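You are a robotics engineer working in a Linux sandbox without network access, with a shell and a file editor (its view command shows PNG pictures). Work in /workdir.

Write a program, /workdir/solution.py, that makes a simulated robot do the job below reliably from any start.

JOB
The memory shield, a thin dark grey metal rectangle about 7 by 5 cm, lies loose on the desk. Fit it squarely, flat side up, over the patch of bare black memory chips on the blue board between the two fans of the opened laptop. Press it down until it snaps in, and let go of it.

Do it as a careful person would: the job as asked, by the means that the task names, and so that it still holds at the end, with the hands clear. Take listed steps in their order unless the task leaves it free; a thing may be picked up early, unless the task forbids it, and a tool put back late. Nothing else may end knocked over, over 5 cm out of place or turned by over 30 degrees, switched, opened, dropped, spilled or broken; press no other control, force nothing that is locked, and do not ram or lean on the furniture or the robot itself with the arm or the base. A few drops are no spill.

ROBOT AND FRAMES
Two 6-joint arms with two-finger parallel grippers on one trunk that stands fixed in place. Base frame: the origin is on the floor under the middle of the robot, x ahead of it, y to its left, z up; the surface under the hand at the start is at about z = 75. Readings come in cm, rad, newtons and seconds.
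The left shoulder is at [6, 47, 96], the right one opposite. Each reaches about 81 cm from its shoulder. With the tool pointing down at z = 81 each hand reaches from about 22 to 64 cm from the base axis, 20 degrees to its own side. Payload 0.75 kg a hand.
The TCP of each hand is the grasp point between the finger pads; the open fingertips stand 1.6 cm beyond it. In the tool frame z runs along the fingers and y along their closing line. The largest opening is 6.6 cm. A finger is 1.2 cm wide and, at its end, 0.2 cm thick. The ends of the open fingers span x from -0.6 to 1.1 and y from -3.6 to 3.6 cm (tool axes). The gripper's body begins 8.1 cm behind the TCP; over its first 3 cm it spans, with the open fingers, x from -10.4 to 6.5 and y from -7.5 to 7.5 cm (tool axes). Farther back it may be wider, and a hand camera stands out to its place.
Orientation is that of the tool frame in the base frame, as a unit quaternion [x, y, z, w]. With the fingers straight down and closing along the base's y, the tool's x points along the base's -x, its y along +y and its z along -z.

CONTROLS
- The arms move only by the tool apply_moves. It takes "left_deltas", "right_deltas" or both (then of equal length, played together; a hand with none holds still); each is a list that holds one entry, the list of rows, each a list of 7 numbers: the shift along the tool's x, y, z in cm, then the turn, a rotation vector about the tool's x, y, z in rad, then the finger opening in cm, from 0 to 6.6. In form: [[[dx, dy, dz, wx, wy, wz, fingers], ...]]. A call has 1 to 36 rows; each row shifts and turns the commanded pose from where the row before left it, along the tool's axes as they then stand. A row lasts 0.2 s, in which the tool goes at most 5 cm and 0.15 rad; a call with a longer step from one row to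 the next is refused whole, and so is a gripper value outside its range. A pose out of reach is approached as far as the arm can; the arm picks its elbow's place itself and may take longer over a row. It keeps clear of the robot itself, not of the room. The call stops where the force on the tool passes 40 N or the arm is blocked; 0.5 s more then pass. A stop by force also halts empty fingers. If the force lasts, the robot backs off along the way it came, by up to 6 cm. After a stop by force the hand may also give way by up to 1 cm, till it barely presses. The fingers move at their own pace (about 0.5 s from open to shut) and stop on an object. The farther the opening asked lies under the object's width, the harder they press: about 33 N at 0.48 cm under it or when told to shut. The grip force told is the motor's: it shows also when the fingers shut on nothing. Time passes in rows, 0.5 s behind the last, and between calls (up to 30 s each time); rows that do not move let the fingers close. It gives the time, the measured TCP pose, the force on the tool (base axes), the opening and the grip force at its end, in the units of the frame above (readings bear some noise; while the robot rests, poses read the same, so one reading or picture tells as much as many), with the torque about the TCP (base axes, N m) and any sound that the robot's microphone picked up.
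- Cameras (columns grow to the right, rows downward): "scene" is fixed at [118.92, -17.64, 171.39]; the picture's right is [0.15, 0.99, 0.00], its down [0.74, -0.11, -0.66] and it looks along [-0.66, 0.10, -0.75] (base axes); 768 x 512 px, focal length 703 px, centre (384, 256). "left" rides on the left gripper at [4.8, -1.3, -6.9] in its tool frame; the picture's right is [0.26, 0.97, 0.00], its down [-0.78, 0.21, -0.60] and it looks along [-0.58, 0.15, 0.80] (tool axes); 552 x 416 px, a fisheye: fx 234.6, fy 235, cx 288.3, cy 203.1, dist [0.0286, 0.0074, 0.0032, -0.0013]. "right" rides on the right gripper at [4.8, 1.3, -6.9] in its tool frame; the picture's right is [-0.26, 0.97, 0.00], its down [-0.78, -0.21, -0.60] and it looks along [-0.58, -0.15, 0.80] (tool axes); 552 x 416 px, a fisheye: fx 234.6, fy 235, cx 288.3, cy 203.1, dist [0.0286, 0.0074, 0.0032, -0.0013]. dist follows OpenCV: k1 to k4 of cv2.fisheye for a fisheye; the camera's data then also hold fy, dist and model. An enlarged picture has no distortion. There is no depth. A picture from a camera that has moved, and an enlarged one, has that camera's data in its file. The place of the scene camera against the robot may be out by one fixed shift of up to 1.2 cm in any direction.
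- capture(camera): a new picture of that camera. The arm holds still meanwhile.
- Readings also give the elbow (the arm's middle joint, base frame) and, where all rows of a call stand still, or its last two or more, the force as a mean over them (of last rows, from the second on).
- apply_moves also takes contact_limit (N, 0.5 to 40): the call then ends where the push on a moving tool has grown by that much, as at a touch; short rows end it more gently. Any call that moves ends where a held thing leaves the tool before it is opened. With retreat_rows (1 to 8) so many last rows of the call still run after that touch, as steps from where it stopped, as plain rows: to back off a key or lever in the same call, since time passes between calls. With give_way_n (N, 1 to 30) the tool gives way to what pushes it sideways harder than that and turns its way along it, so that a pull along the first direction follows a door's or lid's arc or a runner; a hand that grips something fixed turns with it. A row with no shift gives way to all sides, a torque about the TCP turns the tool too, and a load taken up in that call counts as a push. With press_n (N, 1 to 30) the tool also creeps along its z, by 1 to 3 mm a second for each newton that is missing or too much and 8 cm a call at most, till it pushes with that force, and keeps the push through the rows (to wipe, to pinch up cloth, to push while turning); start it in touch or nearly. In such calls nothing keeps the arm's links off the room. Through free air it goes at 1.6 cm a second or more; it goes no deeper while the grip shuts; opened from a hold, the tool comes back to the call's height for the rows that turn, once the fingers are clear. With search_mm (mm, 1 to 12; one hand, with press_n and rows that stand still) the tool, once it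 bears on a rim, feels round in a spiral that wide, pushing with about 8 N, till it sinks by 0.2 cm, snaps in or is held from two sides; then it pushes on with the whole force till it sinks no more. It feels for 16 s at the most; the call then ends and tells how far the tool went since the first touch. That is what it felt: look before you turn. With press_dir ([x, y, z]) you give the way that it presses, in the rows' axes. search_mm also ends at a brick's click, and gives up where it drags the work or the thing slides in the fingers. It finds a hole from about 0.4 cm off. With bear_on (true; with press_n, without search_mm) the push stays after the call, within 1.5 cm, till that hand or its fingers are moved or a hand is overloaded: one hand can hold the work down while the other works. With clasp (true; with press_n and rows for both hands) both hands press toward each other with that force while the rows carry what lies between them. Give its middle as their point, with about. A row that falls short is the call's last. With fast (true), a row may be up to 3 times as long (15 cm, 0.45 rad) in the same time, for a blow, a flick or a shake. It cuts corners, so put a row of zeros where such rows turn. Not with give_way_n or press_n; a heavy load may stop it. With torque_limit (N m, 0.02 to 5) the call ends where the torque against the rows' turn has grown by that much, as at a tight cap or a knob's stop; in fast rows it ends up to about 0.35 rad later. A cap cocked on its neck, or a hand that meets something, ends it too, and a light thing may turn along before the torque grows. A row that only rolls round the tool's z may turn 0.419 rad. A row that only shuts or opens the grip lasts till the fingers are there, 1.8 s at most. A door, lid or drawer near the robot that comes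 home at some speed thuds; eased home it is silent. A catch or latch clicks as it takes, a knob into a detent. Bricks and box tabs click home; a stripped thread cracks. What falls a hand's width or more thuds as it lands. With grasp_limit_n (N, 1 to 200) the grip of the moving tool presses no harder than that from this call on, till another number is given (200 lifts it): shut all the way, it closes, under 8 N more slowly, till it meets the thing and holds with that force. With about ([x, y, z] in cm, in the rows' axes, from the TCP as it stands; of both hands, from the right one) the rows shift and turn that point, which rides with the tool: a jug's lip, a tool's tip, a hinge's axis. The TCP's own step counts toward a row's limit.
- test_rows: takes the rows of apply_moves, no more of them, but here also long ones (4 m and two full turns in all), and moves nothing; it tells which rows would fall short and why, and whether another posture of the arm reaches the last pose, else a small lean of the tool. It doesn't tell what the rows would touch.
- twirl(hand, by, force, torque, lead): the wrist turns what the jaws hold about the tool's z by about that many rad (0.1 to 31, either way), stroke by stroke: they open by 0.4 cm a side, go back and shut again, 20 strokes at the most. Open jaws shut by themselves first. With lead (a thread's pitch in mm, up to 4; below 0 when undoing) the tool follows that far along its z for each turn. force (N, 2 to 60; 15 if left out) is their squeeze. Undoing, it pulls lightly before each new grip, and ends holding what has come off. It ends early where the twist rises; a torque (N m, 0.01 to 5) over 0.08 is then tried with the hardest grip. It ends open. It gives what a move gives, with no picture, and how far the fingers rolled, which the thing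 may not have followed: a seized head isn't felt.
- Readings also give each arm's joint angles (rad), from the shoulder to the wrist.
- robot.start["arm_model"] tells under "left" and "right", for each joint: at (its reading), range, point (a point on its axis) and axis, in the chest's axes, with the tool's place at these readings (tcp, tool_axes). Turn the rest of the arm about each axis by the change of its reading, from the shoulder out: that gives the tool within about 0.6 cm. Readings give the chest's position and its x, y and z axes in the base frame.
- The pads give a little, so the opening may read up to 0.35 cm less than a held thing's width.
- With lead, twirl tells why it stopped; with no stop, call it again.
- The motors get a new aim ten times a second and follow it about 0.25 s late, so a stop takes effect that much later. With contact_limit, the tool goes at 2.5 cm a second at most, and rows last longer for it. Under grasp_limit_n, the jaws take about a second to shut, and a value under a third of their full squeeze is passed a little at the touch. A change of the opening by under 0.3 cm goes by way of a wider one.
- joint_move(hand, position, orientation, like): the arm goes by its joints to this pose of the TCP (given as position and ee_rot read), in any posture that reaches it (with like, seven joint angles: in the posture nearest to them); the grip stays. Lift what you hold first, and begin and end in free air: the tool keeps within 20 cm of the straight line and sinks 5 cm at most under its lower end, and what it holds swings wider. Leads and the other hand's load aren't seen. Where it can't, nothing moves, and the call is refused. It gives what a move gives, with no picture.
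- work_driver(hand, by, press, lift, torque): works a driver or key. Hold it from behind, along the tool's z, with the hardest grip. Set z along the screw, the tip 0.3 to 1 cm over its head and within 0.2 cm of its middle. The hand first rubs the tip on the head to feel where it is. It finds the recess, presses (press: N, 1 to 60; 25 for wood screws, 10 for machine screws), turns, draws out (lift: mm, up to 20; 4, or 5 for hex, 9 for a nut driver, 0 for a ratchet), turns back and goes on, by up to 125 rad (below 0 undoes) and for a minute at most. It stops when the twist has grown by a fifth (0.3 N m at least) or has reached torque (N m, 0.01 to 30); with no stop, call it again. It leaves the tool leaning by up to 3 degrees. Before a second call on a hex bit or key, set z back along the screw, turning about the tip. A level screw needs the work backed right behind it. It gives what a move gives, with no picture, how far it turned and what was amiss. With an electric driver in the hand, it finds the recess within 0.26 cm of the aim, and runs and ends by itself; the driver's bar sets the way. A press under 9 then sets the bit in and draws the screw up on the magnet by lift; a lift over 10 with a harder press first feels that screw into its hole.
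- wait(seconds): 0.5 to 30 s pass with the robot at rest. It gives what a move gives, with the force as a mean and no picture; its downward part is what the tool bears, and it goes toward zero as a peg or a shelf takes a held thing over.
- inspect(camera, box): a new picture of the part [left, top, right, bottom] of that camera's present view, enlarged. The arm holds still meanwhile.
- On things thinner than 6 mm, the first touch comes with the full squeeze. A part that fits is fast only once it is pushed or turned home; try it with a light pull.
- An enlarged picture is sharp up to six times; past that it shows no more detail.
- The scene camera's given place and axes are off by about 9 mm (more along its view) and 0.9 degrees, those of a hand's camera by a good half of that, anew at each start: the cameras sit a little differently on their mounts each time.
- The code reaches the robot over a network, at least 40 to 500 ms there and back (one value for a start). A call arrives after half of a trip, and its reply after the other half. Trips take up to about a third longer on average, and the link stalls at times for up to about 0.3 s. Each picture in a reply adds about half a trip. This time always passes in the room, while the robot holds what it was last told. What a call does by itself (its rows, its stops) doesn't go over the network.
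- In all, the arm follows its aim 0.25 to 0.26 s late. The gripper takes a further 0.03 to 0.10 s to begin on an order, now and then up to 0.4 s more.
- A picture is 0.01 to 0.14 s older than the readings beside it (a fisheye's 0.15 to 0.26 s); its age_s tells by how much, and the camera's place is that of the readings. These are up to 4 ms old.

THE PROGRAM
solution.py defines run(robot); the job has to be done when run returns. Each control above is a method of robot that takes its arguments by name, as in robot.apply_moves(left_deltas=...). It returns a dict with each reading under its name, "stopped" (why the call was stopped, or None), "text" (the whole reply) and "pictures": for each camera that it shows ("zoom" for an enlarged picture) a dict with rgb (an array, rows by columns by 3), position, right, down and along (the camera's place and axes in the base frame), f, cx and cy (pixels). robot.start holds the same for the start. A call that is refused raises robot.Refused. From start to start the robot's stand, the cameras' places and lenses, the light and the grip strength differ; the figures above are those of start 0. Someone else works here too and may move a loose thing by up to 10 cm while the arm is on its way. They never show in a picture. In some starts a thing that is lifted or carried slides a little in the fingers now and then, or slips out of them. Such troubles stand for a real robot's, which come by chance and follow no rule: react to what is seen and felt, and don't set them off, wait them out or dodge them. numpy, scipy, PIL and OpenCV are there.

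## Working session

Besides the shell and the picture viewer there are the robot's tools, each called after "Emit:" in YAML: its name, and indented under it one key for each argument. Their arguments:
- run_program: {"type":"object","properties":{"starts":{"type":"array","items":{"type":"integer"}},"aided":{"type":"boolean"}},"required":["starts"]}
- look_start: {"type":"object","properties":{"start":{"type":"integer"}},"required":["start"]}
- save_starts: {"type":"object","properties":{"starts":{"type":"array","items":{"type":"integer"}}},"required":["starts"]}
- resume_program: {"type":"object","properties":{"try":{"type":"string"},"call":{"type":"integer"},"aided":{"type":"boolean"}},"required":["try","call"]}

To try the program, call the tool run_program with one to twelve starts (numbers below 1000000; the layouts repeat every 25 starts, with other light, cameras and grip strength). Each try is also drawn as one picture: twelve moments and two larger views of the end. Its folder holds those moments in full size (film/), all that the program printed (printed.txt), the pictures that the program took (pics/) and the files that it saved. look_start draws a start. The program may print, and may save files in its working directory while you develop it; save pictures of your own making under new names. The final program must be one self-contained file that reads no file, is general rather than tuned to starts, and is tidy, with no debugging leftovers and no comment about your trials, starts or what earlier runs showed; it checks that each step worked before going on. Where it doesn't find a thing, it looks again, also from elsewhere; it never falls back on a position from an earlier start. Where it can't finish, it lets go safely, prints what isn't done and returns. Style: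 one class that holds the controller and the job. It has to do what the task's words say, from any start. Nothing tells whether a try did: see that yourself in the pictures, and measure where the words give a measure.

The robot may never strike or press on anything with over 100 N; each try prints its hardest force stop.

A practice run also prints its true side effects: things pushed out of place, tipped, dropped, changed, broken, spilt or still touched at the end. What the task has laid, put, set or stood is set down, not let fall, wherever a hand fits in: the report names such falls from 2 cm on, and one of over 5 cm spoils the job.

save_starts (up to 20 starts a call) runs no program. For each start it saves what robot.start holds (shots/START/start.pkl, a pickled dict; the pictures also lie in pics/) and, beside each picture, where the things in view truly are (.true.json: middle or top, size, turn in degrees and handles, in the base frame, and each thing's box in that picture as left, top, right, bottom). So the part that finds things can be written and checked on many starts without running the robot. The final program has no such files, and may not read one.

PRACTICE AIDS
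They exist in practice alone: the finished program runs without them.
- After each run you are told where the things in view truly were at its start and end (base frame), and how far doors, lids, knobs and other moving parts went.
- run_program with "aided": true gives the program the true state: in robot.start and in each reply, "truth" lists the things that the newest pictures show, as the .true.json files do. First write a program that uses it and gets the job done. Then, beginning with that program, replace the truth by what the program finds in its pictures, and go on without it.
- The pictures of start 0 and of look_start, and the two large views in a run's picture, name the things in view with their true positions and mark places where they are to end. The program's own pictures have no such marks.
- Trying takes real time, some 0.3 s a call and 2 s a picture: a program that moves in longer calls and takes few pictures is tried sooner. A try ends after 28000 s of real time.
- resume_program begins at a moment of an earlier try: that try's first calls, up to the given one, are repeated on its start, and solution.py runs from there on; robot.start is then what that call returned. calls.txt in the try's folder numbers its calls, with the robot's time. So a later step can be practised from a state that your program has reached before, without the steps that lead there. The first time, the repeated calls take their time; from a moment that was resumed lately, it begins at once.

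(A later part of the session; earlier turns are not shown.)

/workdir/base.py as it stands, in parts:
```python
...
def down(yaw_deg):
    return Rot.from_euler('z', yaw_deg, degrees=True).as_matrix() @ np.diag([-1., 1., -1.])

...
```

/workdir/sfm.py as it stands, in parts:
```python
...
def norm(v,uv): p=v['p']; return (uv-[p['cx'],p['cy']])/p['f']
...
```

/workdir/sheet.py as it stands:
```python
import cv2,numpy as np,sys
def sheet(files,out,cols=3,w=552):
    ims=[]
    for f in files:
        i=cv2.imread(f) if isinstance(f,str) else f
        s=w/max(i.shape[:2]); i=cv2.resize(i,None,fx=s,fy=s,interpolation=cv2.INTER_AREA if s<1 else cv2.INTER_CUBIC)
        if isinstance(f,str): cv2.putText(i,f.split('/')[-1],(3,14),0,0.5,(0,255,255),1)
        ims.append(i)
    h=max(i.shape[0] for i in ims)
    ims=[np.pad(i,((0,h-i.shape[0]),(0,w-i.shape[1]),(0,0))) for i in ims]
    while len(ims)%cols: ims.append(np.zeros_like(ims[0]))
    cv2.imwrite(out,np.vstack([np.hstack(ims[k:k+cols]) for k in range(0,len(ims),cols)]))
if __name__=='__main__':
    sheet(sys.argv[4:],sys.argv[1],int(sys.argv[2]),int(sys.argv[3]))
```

View /workdir/v/a.png

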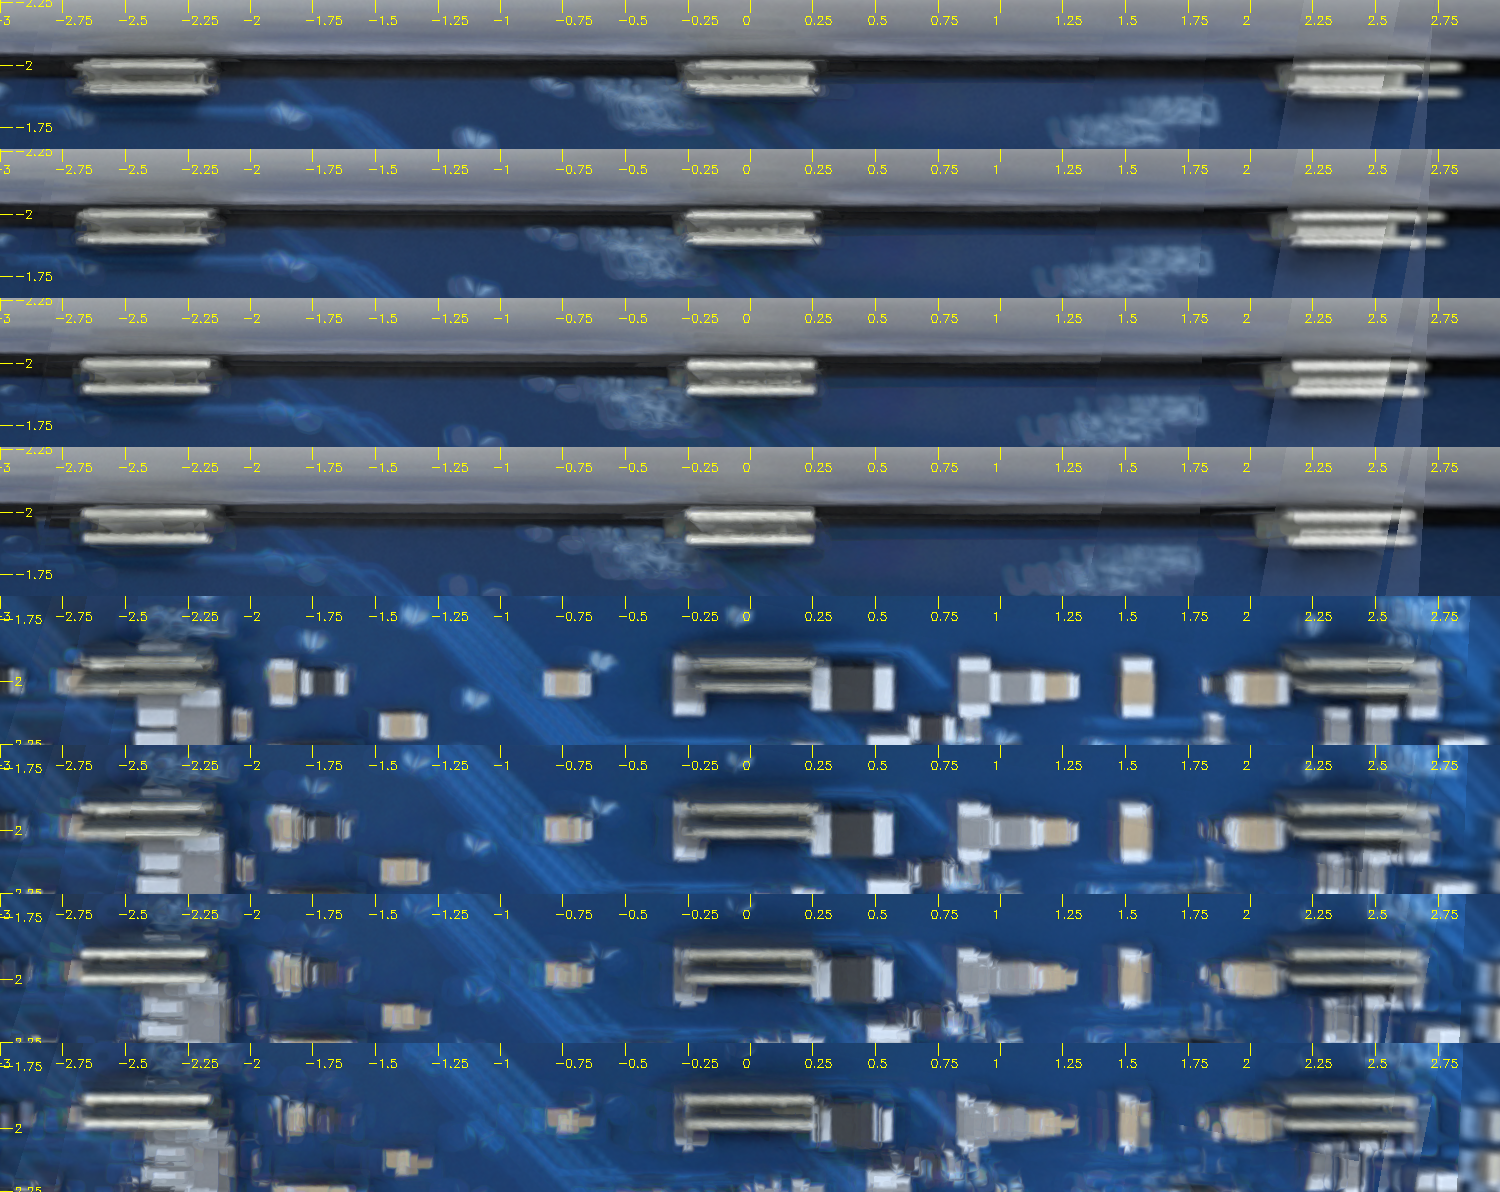

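```bash
cd /workdir; cat > kin.py <<'E'
import numpy as np
from scipy.spatial.transform import Rotation as Rot
def fk(m,q):
    R=np.eye(3); t=np.zeros(3); ax=[]; pt=[]
    for a,p,d in zip(np.array(m['axis']),np.array(m['point']),np.array(q)-m['at']):
        if not a.any(): continue
        a=R@a/np.linalg.norm(a); p=R@p+t; ax.append(a); pt.append(p)
        Q=Rot.from_rotvec(a*d).as_matrix(); R=Q@R; t=Q@(t-p)+p
    tcp=R@m['tcp']+t
    J=np.array([np.r_[np.cross(a,tcp-p),a] for a,p in zip(ax,pt)]).T
    return tcp+[0,0,96],R@np.array(m['tool_axes']).T,J
def ik_lag(m,q,p,R,pc,Rc):
    q=np.array(q); p0,R0,_=fk(m,q); pt=p0+pc-p; Rt=Rc@R.T@R0; x=q.copy(); idx=[0,1,3,4,5,6]
    for _ in range(8):
        a,B,J=fk(m,x); x[idx]+=np.linalg.solve(J,np.r_[pt-a,Rot.from_matrix(Rt@B.T).as_rotvec()])
    return (x-q)[idx]
E
python3 - <<'E'
import pickle,re,numpy as np
from kin import *
from base import down
np.set_printoptions(suppress=True,linewidth=200)
L=pickle.load(open('runs/005_start2/log.pkl','rb'))
m=pickle.load(open('shots/2/start.pkl','rb'))['arm_model']['right']
lines=[l for l in open('runs/005_start2/printed.txt')]
moves=[r for t,r in L if 'right_position' in r]
yaws=[0,0,0,90,90,90,0,-90,-90,0]+[90]*100
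for l,r,y in list(zip(lines,moves,yaws))[1:]:
    pc=np.array([float(v) for v in re.search(r'cmd \[(.*?)\]',l).group(1).split()])
    q=np.array(r['right_joint angles']); p=np.array(r['right_position']); R=Rot.from_quat(r['right_ee_rot']).as_matrix()
    print(pc,q[[0,1,3,4,5,6]],(1000*ik_lag(m,q,p,R,pc,down(y))).round(1),(fk(m,q)[0]-p).round(2),r['time_s'])
E
```

```text
[45.7 -1.7 84. ] [0.848 1.176 0.318 0.002 1.649 0.848] [  3.5  37.8 -63.8  -1.5  24.7   1.4] [-0.    0.04  0.04] 3.9
[45.7 -1.7 80.5] [0.848 1.182 0.436 0.002 1.527 0.848] [  2.7  46.3 -93.2  -0.2  44.1   0.7] [ 0.01  0.01 -0.01] 6.3
[43.7 -1.7 84. ] [ 0.874  1.059  0.625 -0.003  1.492 -0.698] [  2.5  -6.9 -49.6   3.   22.2   2.3] [0.02 0.03 0.03] 11.1
[43.7  0.3 80.5] [ 0.895  1.213  0.36  -0.003  1.567 -0.681] [  3.   17.6 -21.4   2.4   7.6   5.8] [-0.01  0.   -0.01] 13.4
[43.7 -6.7 80.5] [ 0.82   0.897  1.051 -0.002  1.222 -0.752] [ -2.6 -15.8 -20.5   3.3   8.2  -0.9] [ 0.04 -0.   -0.01] 16.0
[43.7 -1.7 84. ] [ 0.874  1.03   0.611 -0.003  1.503  0.866] [  2.2  20.  -28.4   4.1   6.5   9.9] [ 0.   -0.02 -0.06] 20.4
[43.7 -1.7 84. ] [0.876 1.033 0.62  0.    1.494 2.44 ] [  0.7  15.2 -34.1   1.7  14.8   7.7] [-0.06 -0.03 -0.05] 24.3
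[43.7 -3.7 80.5] [0.855 0.998 0.86  0.    1.312 2.423] [ -0.1 -15.1 -28.8  -0.1  13.8   2.8] [-0.02  0.01 -0.01] 26.6
[35. -2. 84.] [ 0.997  0.787  1.143 -0.002  1.237  1.007] [  1.6 -20.1 -16.3   3.6  12.5  -9.6] [-0.03  0.02 -0.02] 31.0
[35. -2. 84.] [ 0.998  0.782  1.148 -0.009  1.241 -0.562] [ -0.2 -15.  -21.8   8.5   8.4 -11.6] [ 0.03 -0.   -0.01] 34.5
[35. -2. 84.] [ 0.998  0.78   1.148 -0.009  1.241 -0.564] [ -0.4 -13.7 -22.7   9.   10.  -11.9] [0.04 0.   0.06] 35.7
[35. -2. 81.] [ 0.998  0.784  1.178 -0.009  1.166 -0.571] [ -1.2  26.4 -25.7  10.5  15.6  -3.8] [ 0.03 -0.03 -0.07] 37.5
[35. -2. 79.] [ 0.998  0.815  1.183 -0.009  1.127 -0.572] [ -1.2  25.7 -21.9  10.7  12.5  -2.8] [0.07 0.03 0.07] 39.2
[35.7 -1.7 81. ] [ 0.991  0.817  1.148 -0.009  1.182 -0.579] [ -0.4  15.  -38.8   7.6  18.2  -0.5] [ 0.01 -0.01 -0.03] 40.5
[43.7 -1.7 81. ] [ 0.876  1.037  0.696 -0.005  1.403 -0.696] [ -0.6  38.3 -65.1   6.6  32.2   1.2] [ 0.04 -0.    0.  ] 42.2
[43.8 -1.7 81. ] [ 0.876  1.04   0.689 -0.005  1.407 -0.696] [ -0.2  38.2 -64.5   4.4  30.    1.9] [0.01 0.05 0.03] 43.0
[43.9 -1.7 81. ] [ 0.876  1.047  0.674 -0.005  1.415 -0.698] [ -1.2  37.2 -61.9   4.6  30.3   0.9] [-0.03  0.04  0.04] 43.9
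[44.  -1.7 81. ] [ 0.874  1.059  0.651 -0.005  1.426 -0.7  ] [ -2.1  27.5 -44.7   6.4  20.7  -1.6] [0.03 0.01 0.08] 44.7
[44.1 -1.7 81. ] [ 0.874  1.065  0.644 -0.005  1.428 -0.7  ] [ -3.   28.8 -49.1   6.4  23.7  -2.5] [ 0.    0.02 -0.02] 45.6
[44.2 -1.7 81. ] [ 0.873  1.066  0.635 -0.005  1.435 -0.702] [ -2.3  30.9 -48.8   6.4  21.4  -1.7] [-0.04  0.06  0.06] 46.5
[44.3 -1.7 81. ] [ 0.871  1.07   0.628 -0.005  1.438 -0.702] [ -3.   33.3 -54.4   6.4  24.5  -2.4] [0.03 0.01 0.06] 47.3
[44.4 -1.7 81. ] [ 0.871  1.075  0.618 -0.005  1.443 -0.702] [ -3.9  34.6 -55.9   6.4  24.8  -3.2] [0.01 0.03 0.03] 48.2
[44.5 -1.7 81. ] [ 0.869  1.079  0.614 -0.005  1.445 -0.703] [ -3.5  38.1 -64.2   6.4  29.6  -2.9] [ 0.01 -0.01 -0.05] 49.0
[44.4 -1.7 81. ] [ 0.869  1.079  0.614 -0.005  1.445 -0.703] [ -1.5  34.2 -56.2   4.5  27.7  -0.7] [-0.01 -0.02 -0.06] 49.9
[44.3 -1.7 81. ] [ 0.869  1.079  0.614 -0.005  1.442 -0.703] [ -0.1  27.2 -44.3   4.5  22.8   0.8] [0.02 0.02 0.  ] 50.7
[44.2 -1.7 81. ] [ 0.869  1.079  0.621 -0.005  1.44  -0.703] [  0.8  21.3 -39.9   4.2  20.3   1.7] [ 0.03 -0.01  0.01] 51.6
[44.1 -1.7 81. ] [ 0.869  1.079  0.637 -0.005  1.431 -0.703] [  2.   18.1 -49.4   5.7  26.8   2.6] [0.01 0.01 0.01] 52.4
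[44.  -1.7 81. ] [ 0.869  1.079  0.639 -0.005  1.431 -0.703] [  3.6  10.9 -36.    3.5  18.9   5.9] [ 0.01 -0.03 -0.02] 53.3
[43.9 -1.7 81. ] [ 0.871  1.079  0.648 -0.005  1.426 -0.703] [  3.2   6.7 -36.6   5.2  19.4   5.3] [-0.01  0.02 -0.03] 54.2
[43.8 -1.7 81. ] [ 0.871  1.079  0.656 -0.005  1.421 -0.703] [  4.1  -0.6 -30.2   4.9  16.3   6.2] [ 0.   -0.01 -0.02] 55.0
[43.7 -1.7 81. ] [ 0.873  1.079  0.663 -0.005  1.417 -0.702] [  3.5  -2.5 -32.5   4.7  18.6   5.6] [ 0.01  0.01 -0.05] 55.9
[43.6 -1.7 81. ] [ 0.874  1.077  0.677 -0.005  1.412 -0.7  ] [  2.8  -6.3 -38.7   5.9  20.4   4.6] [0.05 0.   0.06] 56.7
[43.5 -1.7 81. ] [ 0.876  1.077  0.684 -0.005  1.408 -0.698] [  3.3 -12.5 -32.3   3.5  16.3   5.5] [0.03 0.01 0.02] 57.6
[43.4 -1.7 81. ] [ 0.876  1.077  0.686 -0.005  1.408 -0.698] [  4.6 -16.4 -24.9   3.5  12.9   6.8] [ 0.01 -0.02 -0.03] 58.4
[43.3 -1.7 81. ] [ 0.878  1.07   0.7   -0.005  1.401 -0.695] [  3.8 -13.6 -32.2   3.5  17.4   6. ] [ 0.02 -0.01  0.02] 59.3
[43.3 -1.6 81. ] [ 0.88   1.07   0.702 -0.005  1.4   -0.695] [  4.   -7.4 -45.5   3.4  24.5   6.2] [-0.04  0.02 -0.01] 60.2
[43.3 -1.5 81. ] [ 0.881  1.07   0.702 -0.005  1.401 -0.693] [  3.1  -2.6 -54.1   5.2  26.    5. ] [-0.01  0.01 -0.04] 61.1
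[43.3 -1.4 81. ] [ 0.881  1.068  0.691 -0.005  1.407 -0.693] [  3.8   1.2 -50.9   3.6  23.3   6. ] [ 0.04 -0.01  0.09] 62.0
[43.3 -1.3 81. ] [ 0.883  1.068  0.684 -0.005  1.41  -0.691] [  3.4   9.6 -58.3   4.1  28.3   5.6] [-0.    0.01  0.03] 62.8
[43.3 -1.2 81. ] [ 0.883  1.068  0.665 -0.005  1.419 -0.691] [  4.7  17.3 -55.2   3.1  27.6   7. ] [0.02 0.02 0.05] 63.7
[43.3 -1.1 81. ] [ 0.883  1.068  0.656 -0.005  1.422 -0.691] [  4.4  20.8 -53.    5.4  25.7   6.4] [0.05 0.   0.04] 64.5
[43.3 -1.  81. ] [ 0.885  1.068  0.646 -0.005  1.429 -0.689] [  4.8  30.8 -62.6   4.   31.3   7. ] [-0.01  0.02  0.03] 65.5
[43.3 -0.9 81. ] [ 0.887  1.068  0.634 -0.005  1.435 -0.688] [  5.   33.6 -56.2   2.4  26.4   7.5] [-0.04  0.03  0.03] 66.3
[43.3 -1.  81. ] [ 0.887  1.07   0.634 -0.005  1.435 -0.688] [  2.5  29.6 -48.3   4.6  24.3   4.7] [-0.03 -0.02 -0.08] 67.2
[43.3 -1.1 81. ] [ 0.887  1.07   0.634 -0.005  1.435 -0.688] [  1.3  22.3 -34.1   4.6  17.4   3.5] [-0.03 -0.03 -0.07] 68.0
[43.3 -1.2 81. ] [ 0.887  1.07   0.637 -0.003  1.431 -0.688] [  0.4  15.3 -24.3   4.6  14.6   2.6] [-0.05  0.01 -0.04] 68.9
[43.3 -1.3 81. ] [ 0.887  1.07   0.656 -0.003  1.421 -0.688] [ -0.3   7.6 -30.3   3.6  18.3   2. ] [-0.05  0.02  0.02] 69.8
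[43.3 -1.4 81. ] [ 0.885  1.07   0.672 -0.003  1.414 -0.688] [  0.4   4.3 -38.    2.8  21.4   1.3] [-0.02  0.   -0.03] 70.6
[43.3 -1.5 81. ] [ 0.885  1.07   0.672 -0.003  1.414 -0.688] [ -0.7  -0.6 -28.7   2.8  16.9   0.2] [-0.01  0.01 -0.02] 71.5
[43.3 -1.6 81. ] [ 0.885  1.07   0.693 -0.003  1.403 -0.688] [ -2.  -10.7 -29.    3.6  15.2  -1.2] [-0.03 -0.   -0.03] 72.3
[43.3 -1.7 81. ] [ 0.883  1.068  0.695 -0.003  1.403 -0.689] [ -1.4 -13.6 -23.7   3.7  12.8  -0.7] [-0.    0.    0.03] 73.2
[43.3 -1.8 81. ] [ 0.883  1.068  0.709 -0.003  1.395 -0.689] [ -1.9 -17.2 -28.9   3.3  17.6   0.3] [-0.04  0.01 -0.01] 74.0
[43.3 -1.9 81. ] [ 0.881  1.066  0.71  -0.003  1.395 -0.691] [ -1.2 -19.7 -22.5   3.4  13.8   1. ] [-0.01  0.03  0.03] 74.9
[43.3 -2.  81. ] [ 0.88   1.059  0.724 -0.003  1.386 -0.693] [ -1.3 -17.9 -26.6   3.4  16.    0.8] [0.02 0.06 0.04] 75.8
[43.3 -2.1 81. ] [ 0.88   1.054  0.737 -0.003  1.381 -0.695] [ -1.6 -17.6 -27.3   3.4  16.4   0.5] [-0.06  0.03 -0.05] 76.6
[43.3 -2.1 81.1] [ 0.878  1.052  0.738 -0.003  1.381 -0.695] [ -1.2 -17.4 -30.8   3.5  19.7   1. ] [ 0.02 -0.    0.03] 77.5
[43.3 -2.1 81.2] [ 0.878  1.045  0.744 -0.003  1.381 -0.695] [ -0.8 -14.1 -32.9   3.5  18.5   1.3] [-0.   -0.01  0.03] 78.3
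[43.3 -2.1 81.3] [ 0.878  1.045  0.744 -0.003  1.384 -0.695] [ -0.6 -12.9 -38.    3.3  20.5   0.1] [-0.    0.01  0.01] 79.2
[43.3 -2.1 81.4] [ 0.878  1.045  0.744 -0.003  1.384 -0.695] [ -0.5 -12.3 -41.2   3.5  25.    1.6] [-0.02 -0.   -0.03] 80.0
[43.3 -2.1 81.5] [ 0.878  1.044  0.744 -0.003  1.386 -0.695] [ -0.7 -14.7 -38.8   3.3  23.1   0. ] [-0.02 -0.02  0.  ] 80.9
[43.3 -2.1 81.6] [ 0.878  1.044  0.744 -0.003  1.388 -0.695] [ -0.7 -13.  -44.3   3.3  26.9   0.1] [-0.02 -0.02 -0.04] 81.7
[43.3 -2.1 81.7] [ 0.878  1.042  0.744 -0.003  1.388 -0.695] [ -0.4 -15.2 -39.2   3.3  24.    0.4] [-0.04 -0.02 -0.04] 82.6
[43.3 -2.1 81.8] [ 0.878  1.042  0.742 -0.003  1.389 -0.695] [ -0.3 -14.1 -43.2   3.3  27.    0.5] [-0.01  0.03 -0.02] 83.4
[43.3 -2.1 81.7] [ 0.878  1.042  0.742 -0.003  1.391 -0.695] [ -0.4 -13.3 -40.6   3.3  23.5   0.4] [-0.03 -0.01 -0.05] 84.3
[43.3 -2.1 81.6] [ 0.878  1.04   0.742 -0.003  1.391 -0.695] [ -0.4 -12.6 -37.6   3.3  19.7   0.4] [-0.02  0.    0.03] 85.2
[43.3 -2.1 81.5] [ 0.878  1.04   0.742 -0.003  1.391 -0.695] [ -0.3 -10.7 -36.9   3.3  17.1   1.9] [-0.02  0.01  0.  ] 86.0
[43.3 -2.1 81.4] [ 0.878  1.04   0.742 -0.003  1.389 -0.695] [ -0.4  -8.1 -37.8   3.5  17.5   1.7] [-0.01  0.02 -0.02] 86.9
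[43.3 -2.1 81.3] [ 0.878  1.038  0.742 -0.003  1.389 -0.695] [ -0.3  -7.8 -33.9   3.5  13.3   1.9] [-0.01  0.04  0.07] 87.7
[43.3 -2.1 81.2] [ 0.878  1.038  0.742 -0.003  1.384 -0.695] [ -0.6  -7.7 -30.5   4.   15.7   1.5] [-0.02  0.01  0.05] 88.6
[43.3 -2.1 81.1] [ 0.878  1.038  0.745 -0.003  1.381 -0.695] [ -0.4  -4.8 -35.5   4.   17.8   1.6] [-0.02  0.03  0.05] 89.4
[43.3 -2.1 81. ] [ 0.878  1.038  0.745 -0.003  1.381 -0.695] [ -0.4  -3.7 -34.3   4.   15.5   1.6] [-0.02  0.03  0.05] 90.3
[43.3 -2.1 80.9] [ 0.878  1.038  0.745 -0.003  1.381 -0.695] [ -0.3  -0.1 -37.3   4.2  17.    1.7] [-0.03  0.03  0.03] 91.1
[43.3 -2.1 80.8] [ 0.878  1.038  0.745 -0.003  1.377 -0.695] [  0.4   0.4 -34.5   2.4  15.8   2.7] [-0.01  0.05  0.01] 92.0
[43.3 -2.1 80.7] [ 0.878  1.037  0.745 -0.003  1.374 -0.695] [  0.1   1.1 -32.8   2.8  17.4   2.4] [-0.02  0.04  0.08] 93.0
[43.3 -2.1 80.6] [ 0.878  1.037  0.745 -0.003  1.374 -0.695] [  0.    2.  -30.6   2.8  14.3   2.3] [-0.02  0.03  0.06] 93.8
```

```bash
cd /workdir; cat > vis.py <<'E'
import cv2
import numpy as np
from scipy.ndimage import gaussian_filter1d
from scipy.optimize import least_squares
from scipy.spatial.transform import Rotation

DESK_Z = 75.0
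BOARD_HEIGHT = 1.13
SHIELD = np.array([3.915, 7.07, 0.41])
CHIP = np.array([1.187, 1.142, 0.11])
CHIP_CENTRES = [(i * 1.581, j * 1.492) for i in (-0.5, 0.5) for j in (-1.5, -0.5, 0.5, 1.5)]
LABEL_CENTRE = np.array([3.92, 0.73, 0.48])


def pose(position=(0, 0, 0), turn=(0, 0, 0)):
    out = np.eye(4)
    out[:3, :3] = Rotation.from_rotvec(turn).as_matrix()
    out[:3, 3] = position
    return out


def apply(frame, points):
    return np.asarray(points, float) @ frame[:3, :3].T + frame[:3, 3]


def turn_of(frame):
    return Rotation.from_matrix(frame[:3, :3]).as_rotvec()


def yaw_of(frame):
    return np.arctan2(frame[1, 0], frame[0, 0])


inv = np.linalg.inv


def camera_pose(pic):
    out = pose(pic["position"])
    out[:3, :3] = Rotation.from_matrix(np.stack([pic["right"], pic["down"], pic["along"]], 1)).as_matrix()
    return out


def project(pic, points):
    local = apply(inv(camera_pose(pic)), points)
    x, y, z = local[..., 0], local[..., 1], local[..., 2]
    if pic.get("model") == "fisheye":
        radius = np.hypot(x, y) + 1e-9
        angle = np.minimum(np.arctan2(radius, z), 1.6)
        gain = angle * np.polyval([*pic["dist"][::-1], 1], angle ** 2) / radius
    else:
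        gain = 1 / np.maximum(z, 1e-3)
    return np.stack([pic["cx"] + pic["f"] * gain * x, pic["cy"] + pic.get("fy", pic["f"]) * gain * y], -1)


def sample(pic, points):
    """Colours seen at a 2-D array of points, and which of them lie in the picture."""
    pixels = project(pic, points).astype(np.float32)
    rgb = pic["rgb"].astype(np.float32)
    seen = ((pixels >= 1) & (pixels <= np.array(rgb.shape[1::-1]) - 2)).all(-1)
    return cv2.remap(rgb, pixels, None, cv2.INTER_LINEAR, borderMode=cv2.BORDER_REPLICATE), seen


def top_view(pic, frame, half, scale):
    """The x-y plane of a frame from above: rows along x, columns along y, origin in the middle."""
    nx, ny = np.round(np.broadcast_to(half, 2) * scale).astype(int)
    x, y = np.mgrid[-nx:nx + 1, -ny:ny + 1] / scale
    return sample(pic, apply(frame, np.stack([x, y, 0 * x], -1)))


def blueness(rgb):
    return (rgb[..., 2] - rgb[..., 0]) / (rgb[..., 2] + rgb[..., 0] + 20)


def turned(image, angle):
    middle = (np.array(image.shape[1::-1]) - 1) / 2
    return cv2.warpAffine(image, cv2.getRotationMatrix2D(middle, -np.degrees(angle), 1), image.shape[1::-1])


def best_place(image, frame, scale, angles, scorer):
    """Slide and turn a scorer over a top view; gives (score, pose) of its best place."""
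    best = (-np.inf, None)
    for angle in angles:
        scores = scorer(turned(image, angle))
        peak = np.unravel_index(np.argmax(scores), scores.shape)
        if scores[peak] > best[0]:
            offset = (np.array(peak) - (np.array(scores.shape) - 1) / 2) / scale
            best = (float(scores[peak]), frame @ pose(turn=(0, 0, angle)) @ pose((*offset, 0)))
    return best


def search_seat(pic, around, half):
    scale = 10
    x, y = np.mgrid[-18:19, -35:36] / scale
    bare = np.ones(x.shape, np.float32)
    for cx, cy in CHIP_CENTRES:
        bare -= np.clip((CHIP[0] / 2 - abs(x - cx)) * scale + 0.5, 0, 1) * np.clip((CHIP[1] / 2 - abs(y - cy)) * scale + 0.5, 0, 1)
    bare = cv2.GaussianBlur(bare, (0, 0), 1.0)

    def scorer(blue):
        match = cv2.matchTemplate(blue, bare, cv2.TM_CCOEFF_NORMED)
        return match * (cv2.matchTemplate(blue, bare / bare.sum(), cv2.TM_CCORR) > 0.12)

    frame = pose((around[0], around[1], DESK_Z + BOARD_HEIGHT))
    view, seen = top_view(pic, frame, half, scale)
    score, seat = best_place(np.maximum(blueness(view), 0) * seen, frame, scale, np.radians(np.arange(-90, 90, 3)), scorer)
    both = [seat, seat @ pose(turn=(0, 0, np.pi))]
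    return score, max(both, key=lambda s: np.median(top_view(pic, s @ pose(LABEL_CENTRE), (0.3, 2), scale)[0]))
E
cat > t_seat.py <<'E'
import pickle,json,time
from vis import *
for s in range(40):
    st=pickle.load(open(f'shots/{s}/start.pkl','rb'))
    T={x['name']:x for x in json.load(open(f'shots/{s}/pics/000_scene.true.json'))['things']}
    seat=np.array(T['memory shield']['centre'][:2])+[8.68,1.02]
    out=[]
    t=time.time()
    for c in ('scene','left','right'):
        sc,P=search_seat(st['pictures'][c],(45,0),25)
        out.append(f'{c} {sc:.2f} {(P[:2,3]-seat).round(1)} {np.degrees(yaw_of(P)):.0f}'.ljust(34))
    print(s,*out,round(time.time()-t,1))
E
python3 t_seat.py
```

```text
0 scene 0.75 [-1.8  0.4] 0           left 0.43 [-0.3 -0. ] 180          right 0.39 [-1.1 -7.4] 30          3.3
1 scene 0.87 [-1.6 -0.4] 0           left 0.91 [-0.4 -0.1] 0            right 0.89 [-0.6  2.1] -3          3.1
2 scene 0.85 [ 1.  -0.6] 0           left 0.66 [-2.1 -1.2] 180          right 0.88 [-0.  -0.1] -3          3.3
3 scene 0.89 [ 0.6 -0. ] 0           left 0.29 [-0.1 10. ] 99           right 0.43 [ 10.  -12.5] 87        3.5
4 scene 0.76 [ 0.2 -0.8] 0           left 0.84 [1.2 0.8] -3             right 0.91 [-0.6  1.1] -3          3.0
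5 scene 0.91 [1.1 0.4] 0             left 0.38 [ 5.  10.6] -3           right 0.77 [ 1.9 -1.3] -3          3.1
6 scene 0.87 [-0.7 -1.2] 0           left 0.36 [-22.1 -16.6] 6          right 0.69 [-1.5 -1.5] 3           3.3
7 scene 0.61 [1.4 1.4] 0             left 0.88 [ 1.3 -0.2] -177         right 0.87 [-1.9  1.4] 6           3.4
8 scene 0.82 [ 0.3 -0.2] 0           left 0.64 [-0.2 -2. ] 180          right 0.80 [-1.4 -1.5] 0           3.9
9 scene 0.79 [ 0.1 -1. ] 0           left 0.82 [-1.2 -1.2] 180          right 0.87 [-1.4 -0.3] 3           4.0
10 scene 0.69 [ 2.1 -1.8] 0           left 0.91 [-1.3 -0. ] -177         right 0.89 [0.7 1.7] -3            3.7
11 scene 0.89 [0.7 1.8] 0             left 0.47 [-2.1 -1. ] 177          right 0.80 [-0.5  1.4] 177         3.5
12 scene 0.77 [1.4 1.5] 0             left 0.38 [6.3 9.7] 0              right 0.85 [0.2 0.2] 0             3.8
13 scene 0.81 [ 1.5 -2.3] 0           left 0.42 [-0.9  0.7] 3            right 0.91 [-0.7 -0. ] -3          3.7
14 scene 0.72 [ 0.1 -0.7] 0           left 0.83 [-0.4  0.3] -3           right 0.93 [-0.7  0.7] 0           3.9
15 scene 0.79 [ 1.6 -1.1] 0           left 0.92 [ 0.2 -0.6] 0            right 0.86 [ 0.4 -0.2] 0           3.8
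16 scene 0.90 [ 1.2 -0.4] 0           left 0.40 [ 0.  11.6] -174         right 0.94 [0.7 1. ] 180           4.1
17 scene 0.86 [-0.1 -0.2] 0           left 0.85 [-0.1  0.1] 0            right 0.94 [0.5 0.6] 180           3.9
18 scene 0.77 [1.8 0.5] 0             left 0.88 [-0.2  0.3] 0            right 0.86 [-0.5  3.2] -3          4.8
19 scene 0.82 [ 1.1 -0.3] -3          left 0.40 [0.  1.9] -6             right 0.87 [0.8 1. ] 174           4.1
20 scene 0.81 [ 1.4 -0.4] 0           left 0.41 [6.3 8.8] 3              right 0.80 [-0.5  0.3] -3          4.3
21 scene 0.92 [0.6 1. ] 0             left 0.77 [ 1.9 -3.6] 6            right 0.91 [0.  0.4] 3             4.0
22 scene 0.78 [-2.5  1.4] 0           left 0.84 [-1.  -2.8] -3           right 0.88 [1.4 0.5] -3            3.9
23 scene 0.83 [0.9 0.6] 0             left 0.52 [-0.4  2.2] 177          right 0.92 [ 0.6 -0.9] -3          4.8
24 scene 0.85 [2.  1.5] 0             left 0.89 [-1.5 -0.8] 180          right 0.92 [-1.   1.5] 3           4.3
25 scene 0.87 [0.2 0.5] 0             left 0.41 [7.2 9.3] -3             right 0.84 [-2.8  1.2] 0           4.3
26 scene 0.85 [-0.9  1. ] 0           left 0.90 [-0.5  0.1] 0            right 0.88 [-0.1  2.2] -3          4.0
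27 scene 0.75 [ 0.5 -0. ] 0           left 0.64 [-2.  -1.4] 180          right 0.92 [-0.3 -0.2] 177         4.3
28 scene 0.87 [1.2 1.2] 0             left 0.29 [0.2 7.7] -108           right 0.48 [  7.1 -11.3] -12       4.6
29 scene 0.78 [-3.3  1.3] 0           left 0.68 [0.  1.2] -3             right 0.90 [-0.   1.8] -3          4.5
30 scene 0.81 [0.2 0.4] 0             left 0.74 [-1.7  1.5] -3           right 0.46 [  6.7 -14.3] -9        4.7
31 scene 0.85 [ 0.2 -0.3] 0           left 0.33 [-21.7 -17.1] 6          right 0.89 [-0.5  0.2] 3           4.3
32 scene 0.83 [-1.3 -0.2] 0           left 0.91 [0.9 0.7] 6              right 0.89 [-1.9  2. ] 6           4.1
33 scene 0.89 [-0.3  0.5] 0           left 0.42 [5.6 8. ] 0              right 0.92 [-1.2 -0.6] 3           4.0
34 scene 0.85 [-0.1 -1.5] 0           left 0.36 [-0.7  9.8] -177         right 0.47 [-1.  -0.4] -177        4.0
35 scene 0.83 [1.4 0.1] 0             left 0.85 [-0.6  0.3] -177         right 0.90 [0.9 0.8] 0             4.3
36 scene 0.91 [ 0.5 -0.8] 0           left 0.88 [-1.8 -1.3] 0            right 0.87 [-0.1  2.1] 0           5.2
37 scene 0.81 [ 1.6 -0.4] 0           left 0.75 [ 0.5 -0. ] 180          right 0.91 [-0.   0.2] 3           4.2
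38 scene 0.91 [-1.1 -1.8] 0           left 0.83 [-1.7  0.9] 180          right 0.88 [-1.  -0.5] -3          4.2
39 scene 0.89 [-0.1 -1. ] 0           left 0.77 [0.5 1. ] 177            right 0.88 [-1.  -0.6] 0           3.6
```

```bash
cd /workdir; cat >> vis.py <<'E'


SIDES = np.array([[1, 0, 0], [-1, 0, 0], [0, 1, 0], [0, -1, 0]], float)


def outline(centre, size, count, span=0.85):
    """Points along the four sides of a level rectangle, with their outward normals."""
    along = np.linspace(-span, span, count)[None, :, None] * abs(SIDES[:, None, [1, 0, 2]])
    points = np.asarray(centre) + (SIDES[:, None] + along) * np.array([size[0], size[1], 0]) / 2
    return points, np.broadcast_to(SIDES[:, None], points.shape)


def fit_edges(pic, frame, points, normals, offsets, play=(1, 1, 1, 0.3, 0.3, 0.3)):
    """The pose that puts a model's edge points where they were seen, and what is left over at each."""
    sights = apply(frame, points + normals * offsets[:, None])

    def misses(change):
        back = inv(frame @ pose(change[:3], change[3:]))
        eye, sight = apply(back, pic["position"]), apply(back, sights)
        hits = eye + (sight - eye) * ((points[:, 2] - eye[2]) / (sight[:, 2] - eye[2]))[:, None]
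        return ((hits - points) * normals).sum(1)

    change = np.zeros(6)
    for spread in (0.2, 0.05, 0.02, 0.01):
        weights = 1 / np.hypot(spread, misses(change)) if change.any() else 1 / spread
        change = least_squares(lambda c: np.r_[misses(c) * weights, c / play], change, method="lm").x
    return frame @ pose(change[:3], change[3:]), misses(change)


def fit_seat(pic, seat):
    """Refine the seat's pose on the outlines of the eight chips; gives it and the share of edges that agree."""
    parts = [outline((x, y, CHIP[2]), CHIP, 7, 0.75) for x, y in CHIP_CENTRES]
    points, normals = (np.concatenate([part[k].reshape(-1, 3) for part in parts]) for k in (0, 1))
    for reach in (0.25, 0.2, 0.12, 0.08):
        facing = ((apply(inv(seat), pic["position"]) - points) * normals).sum(1) > 0
        points[:, 2] = np.where(facing, 0.02, CHIP[2])
        steps = np.arange(-reach, reach, 0.005)
        colours, seen = sample(pic, apply(seat, points[:, None] + normals[:, None] * steps[:, None]))
        rise = gaussian_filter1d(blueness(colours), 4, axis=1, order=1, mode="nearest")
        found = seen.all(1) & (rise.max(1) > 0.004)
        if found.mean() < 0.4:
            return seat, 0.0
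        seat, misses = fit_edges(pic, seat, points[found], normals[found], steps[rise.argmax(1)][found])
    return seat, float((abs(misses) < 0.025).sum() / len(points))


def shades(rgb):
    """Brightness and two hue channels on a log scale, so that shade and exposure matter little."""
    red, green, blue = np.moveaxis(np.log(rgb + 12), -1, 0)
    return np.stack([(red + green + blue) / 3, 2 * (red - blue), 2 * green - red - blue], -1)


def search_shield(pic, frame, half):
    """The best smooth grey rectangle of the shield's size in the plane of a frame."""
    scale = 10
    view, seen = top_view(pic, frame, half, scale)
    tones = cv2.GaussianBlur(shades(view), (0, 0), 0.7)
    width, length = np.round(SHIELD[:2] * scale).astype(int)

    def scorer(image):
        rough = [np.linalg.norm(np.roll(image[..., :3], 1, axis) - np.roll(image[..., :3], -1, axis), axis=2) for axis in (0, 1)]
        sides = []
        for axis, gap, run in ((0, width, length), (1, length, width)):
            edge = cv2.blur(np.clip(rough[axis] - rough[1 - axis], 0, 0.3) * image[..., 3], (run, 1) if axis == 0 else (1, run))
            edge = cv2.dilate(edge, np.ones((3, 3)))
            sides += [np.roll(edge, shift, axis) for shift in (gap // 2, -(gap // 2))]
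        inner = (length - 8, width - 8)
        hue = np.hypot(image[..., 1], image[..., 2])
        flaws = cv2.blur(np.minimum(np.hypot(*rough), 0.3) + 0.3 * hue + (1 - image[..., 3]), inner)
        return np.mean(sides, 0) + np.min(sides, 0) - flaws

    return best_place(np.dstack([tones, seen]).astype(np.float32), frame, scale, np.radians(np.arange(-90, 90, 3)), scorer)
E
cat > t_sh.py <<'E'
import pickle,json,time
from vis import *
for s in range(0,40):
    st=pickle.load(open(f'shots/{s}/start.pkl','rb'))
    T={x['name']:x for x in json.load(open(f'shots/{s}/pics/000_scene.true.json'))['things']}
    sh=np.array(T['memory shield']['centre'][:2])
    out=[]
    t=time.time()
    for c in ('scene','left','right'):
        sc,P=search_shield(st['pictures'][c],pose((40,-2,75.41)),24)
        out.append(f'{c} {sc:.2f} {(P[:2,3]-sh).round(1)} {np.degrees(yaw_of(P)):.0f}'.ljust(34))
    print(s,*out,round(time.time()-t,1))
E
python3 t_sh.py
python3 - <<'E'
import pickle
from vis import *
cams,X=pickle.load(open('cams3.pkl','rb'))
np.set_printoptions(suppress=True)
for p in cams[:40]:
    T,q=fit_seat(p,pose((0.1,-0.08,0.1),(0.01,0.02,0.02)))
    print(p['name'],round(p['f']),T[:3,3].round(3),np.degrees(turn_of(T)).round(2),round(q,2))
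E
```

```text
0 scene 0.40 [-1.8  0.3] 0           left 0.26 [-0.5  0.1] -3           right 0.30 [-2.7  0.3] 3           9.1
1 scene 0.41 [-1.5 -0.4] 0           left 0.36 [-0.3 -0.1] 0            right 0.27 [-0.9  2.4] -3          9.7
2 scene 0.50 [ 1.4 -0.5] 0           left 0.32 [-2.2 -1.3] 0            right 0.30 [-0.2  0.6] -3          10.0
3 scene 0.54 [0.8 0.1] 0             left 0.20 [20.4 11.7] -90          right 0.27 [-0.   0.6] -3          9.2
4 scene 0.49 [ 0.3 -0.8] 0           left 0.29 [1.2 1.6] -3             right 0.08 [30.4 22.1] -90         9.5
5 scene 0.42 [1.2 0.4] 0             left 0.35 [-1.2  1.1] -3           right 0.26 [ 2.  -1.1] -3          8.5
6 scene 0.44 [-13.7  -4.2] -90       left 0.31 [-14.9  25. ] -81        right 0.08 [16.7  9.2] 12          9.8
7 scene 0.21 [1.7 1.4] 0             left 0.31 [ 1.2 -0.8] 6            right 0.12 [29.1 13.2] -27         11.4
8 scene 0.53 [ 0.3 -0.2] 0           left 0.34 [-0.3 -1.9] 0            right 0.26 [-1.2 -1.6] 0           13.2
9 scene 0.43 [ 0.3 -1.2] 0           left 0.26 [-1.2 -1.3] 0            right 0.23 [-1.2 -0.7] 0           12.1
10 scene 0.41 [ 2.7 -1.8] 0           left 0.37 [-1.3 -0.5] 3            right 0.28 [0.4 1.8] 0             11.7
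11 scene 0.54 [1. 2.] 0               left 0.25 [-2.1 -0.8] -3           right 0.32 [-0.7  1.5] 0           11.7
12 scene 0.28 [1.8 1.7] 0             left 0.22 [-0.2  0.3] -3           right 0.28 [ 0.4 -0.2] 3           10.9
13 scene 0.31 [ 1.8 -2.5] 0           left 0.28 [-1.   0.4] 0            right 0.14 [ 23.6 -14.6] -87       10.7
14 scene 0.44 [ 0.3 -0.8] 0           left 0.32 [-0.1  0.9] -3           right 0.32 [-0.9  0.8] 0           11.5
15 scene 0.49 [ 1.9 -1.1] 0           left 0.49 [ 0.1 -0.4] 0            right 0.19 [25.8 12.1] 6           10.3
16 scene 0.36 [ 1.4 -0.4] 0           left 0.28 [-0.6 -0.4] 0            right 0.38 [0.5 0.6] 0             9.1
17 scene 0.48 [-0.2 -0.3] 0           left 0.37 [0.1 0. ] 0              right 0.37 [0.2 0.4] 0             10.5
18 scene 0.43 [-8.7 20.4] 0           left 0.07 [ 26.9 -15.3] 15         right 0.21 [-0.5  3.7] -3          10.8
19 scene 0.47 [ 1.1 -0.3] 0           left 0.25 [0.3 2.6] -6             right 0.17 [0.3 2. ] -6            9.3
20 scene 0.49 [ 1.4 -0.6] 0           left 0.28 [ 0.2 -2. ] 0            right 0.28 [-0.5  0.5] 0           10.2
21 scene 0.40 [0.5 1.1] 0             left 0.17 [26.5 11.5] 3            right 0.31 [ 0.2 -0.4] 3           10.0
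22 scene 0.24 [-2.6  1.4] 0           left 0.24 [-1.2 -2.4] -3           right 0.27 [1.1 0.8] -3            9.5
23 scene 0.42 [-14.5  22.3] -90       left 0.21 [26.4 13.1] 3            right 0.33 [ 0.7 -0.5] -3          9.8
24 scene 0.52 [2.3 1.3] 0             left 0.19 [24.5 12.4] -3           right 0.33 [-1.2  1.1] 3           7.6
25 scene 0.40 [0.3 0.4] 0             left 0.30 [-0.1 -0.5] -3           right 0.19 [-2.9  1. ] 3           6.5
26 scene 0.49 [-12.1 -18.6] 0         left 0.33 [-0.6  0. ] 0            right 0.15 [ 24.5 -13.3] -87       7.4
27 scene 0.39 [ 0.7 -0.1] 0           left 0.37 [-2.1 -1.3] 0            right 0.36 [-0.4  0.4] -3          6.5
28 scene 0.42 [1.7 1.4] 0             left 0.17 [20.6 12. ] 87           right 0.14 [1.6 2.3] 0             7.6
29 scene 0.24 [-3.4  1.4] 0           left 0.11 [27.3 12.1] -15          right 0.15 [ 24.9 -13.6] -87       7.0
30 scene 0.35 [0.4 0.4] 0             left 0.35 [-1.4  1.9] -3           right 0.30 [ 1.5 -1.1] -3          7.9
31 scene 0.36 [ 0.6 -0.3] 0           left 0.24 [ 0.2 -0.6] 3            right 0.33 [-0.6 -0.6] 3           9.0
32 scene 0.33 [-1.1 -0.4] 0           left 0.29 [ 0.9 -0.2] 6            right 0.35 [-1.9  1.1] 6           9.0
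33 scene 0.39 [-0.3  0.4] 0           left 0.22 [25.6 10.4] 9            right 0.36 [-1.3 -0.9] 0           8.0
34 scene 0.40 [-0.2 -1.5] 0           left 0.23 [-1.6 -1.8] 0            right 0.27 [-1.  -0.8] 0           7.2
35 scene 0.34 [ 1.6 -0.1] 0           left 0.32 [-0.4 -0. ] 3            right 0.11 [ 25.8 -13.8] -84       7.3
36 scene 0.51 [ 0.8 -0.7] 0           left 0.25 [-2.1 -1.3] -3           right 0.26 [-0.4  1.9] 0           7.2
37 scene 0.43 [ 2.  -0.6] 0           left 0.37 [0.5 0.3] -3             right 0.35 [ 0.  -0.4] 3           6.5
38 scene 0.39 [-1.2 -1.9] 0           left 0.28 [-1.6  0.6] 3            right 0.33 [-0.9 -0.2] -3          6.1
39 scene 0.36 [ 0.1 -1.1] 0           left 0.26 [0.5 1.6] -3             right 0.26 [-1.  -0.5] 0           6.2
005_start2:3 460 [ 0.012  0.002 -0.017] [-0.52  0.85 -0.18] 0.93
005_start2:4 1233 [0.003 0.003 0.024] [-0.22  0.87 -0.14] 0.65
005_start2:5 974 [ 0.007 -0.005 -0.012] [-0.31  0.62 -0.14] 0.87
005_start2:8 480 [0.01  0.003 0.004] [-0.2   1.07 -0.18] 0.98
005_start2:9 1305 [ 0.1  -0.08  0.1 ] [0.57 1.15 1.15] 0.0
005_start2:10 993 [ 0.012 -0.006 -0.015] [-0.21 -0.08 -0.16] 0.53
005_start2:13 532 [0.006 0.013 0.002] [-0.11  0.36 -0.08] 0.84
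005_start2:14 1305 [-0.003  0.005  0.01 ] [-0.13  0.42 -0.1 ] 0.62
005_start2:15 1270 [-0.002  0.009 -0.016] [ 0.54  0.15 -0.06] 0.7
005_start2:18 488 [0.002 0.007 0.003] [ 0.    0.25 -0.07] 0.92
005_start2:19 1189 [-0.001  0.005  0.006] [ 0.3   0.52 -0.02] 0.0
005_start2:20 1135 [-0.005  0.     0.012] [ 0.04  0.42 -0.05] 0.6
005_start2:23 533 [ 0.007  0.041 -0.016] [-0.33 -0.29 -0.08] 0.75
005_start2:24 1300 [ 0.006  0.029 -0.019] [ 0.06 -0.07 -0.06] 0.82
005_start2:25 1284 [ 0.    -0.001  0.009] [-0.12 -0.09 -0.11] 0.67
005_start2:29 494 [-0.002 -0.016 -0.048] [-0.39 -0.26 -0.08] 0.9
005_start2:30 1160 [ 0.001 -0.008 -0.014] [-0.06 -0.47 -0.07] 0.69
005_start2:31 1218 [ 0.003 -0.009 -0.009] [-0.16 -0.19 -0.07] 0.81
005_start2:34 468 [ 0.    -0.003  0.007] [ 0.   -0.21 -0.09] 0.96
005_start2:35 1040 [ 0.1  -0.08  0.1 ] [0.57 1.15 1.15] 0.0
005_start2:36 1134 [ 0.1  -0.08  0.1 ] [0.57 1.15 1.15] 0.0
005_start2:41 399 [0.017 0.019 0.019] [0.91 0.98 0.34] 0.45
005_start2:44 391 [ 0.081  0.044 -0.068] [0.55 0.48 0.31] 0.43
005_start2:47 405 [ 0.1  -0.08  0.1 ] [0.57 1.15 1.15] 0.0
006_start1:3 334 [ 0.01  -0.003  0.012] [-0.59  1.65 -0.27] 0.82
006_start1:4 788 [0.01  0.002 0.009] [-0.29  1.2  -0.17] 0.99
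006_start1:7 335 [ 0.023 -0.008 -0.003] [-0.24  1.3  -0.32] 0.67
006_start1:8 796 [0.01  0.003 0.006] [-0.16  0.48 -0.2 ] 0.92
006_start1:11 335 [ 0.103  0.057 -0.094] [0.44 0.49 0.21] 0.65
006_start1:12 777 [ 0.082  0.059 -0.08 ] [0.4  0.4  0.17] 0.79
006_start1:15 335 [ 0.183  0.179 -0.106] [0.36 0.13 0.44] 0.49
006_start1:16 758 [ 0.193  0.153 -0.142] [0.4  0.24 0.24] 0.58
006_start1:19 335 [ 0.173  0.163 -0.157] [0.51 0.43 0.18] 0.51
006_start1:20 766 [ 0.196  0.176 -0.156] [0.38 0.05 0.36] 0.56
006_start1:23 333 [ 0.027  0.001 -0.011] [0.23 1.32 0.08] 0.74
006_start1:24 710 [ 0.02   0.011 -0.016] [0.37 0.69 0.03] 0.93
006_start1:27 335 [ 0.008  0.004 -0.004] [ 0.13  0.55 -0.15] 0.77
006_start1:28 632 [0.002 0.004 0.002] [ 0.2   0.53 -0.03] 0.96
006_start1:31 334 [ 0.023  0.045 -0.043] [-0.04 -0.33 -0.04] 0.71
006_start1:32 692 [ 0.008  0.03  -0.021] [-0.16 -0.07 -0.09] 0.84
```

```bash
cd /workdir; python3 - <<'E'
import pickle
from vis import *
from sheet import sheet
cams,X=pickle.load(open('cams3.pkl','rb'))
out=[]
for n in ('005_start2:8','005_start2:18','006_start1:16'):
    p=[c for c in cams if c['name']==n][0]
    v,_=top_view(p,pose((0,0,0.11)),(2.2,3.6),110)
    b=np.clip(blueness(v)*400+40,0,255)
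    v=np.clip(v*2,0,255).astype(np.uint8)[...,::-1].copy(); b=cv2.cvtColor(b.astype(np.uint8),cv2.COLOR_GRAY2BGR)
    for x,y in CHIP_CENTRES:
        for im in (v,b):
            for sx in (-1,1):
                for sy in (-1,1):
                    cv2.drawMarker(im,(int(round((y+sy*CHIP[1]/2)*110+396)),int(round((x+sx*CHIP[0]/2)*110+242))),(0,0,255),0,14)
    out+=[v,b]; print(p['position'])
sheet(out,'v/a.png',2,793)
E
```

```text
[-2.88876921  0.34662371 10.95631303]
[-1.1520245  -3.3045129  11.56603831]
[-12.79762076 -10.41259243  11.5851331 ]
```

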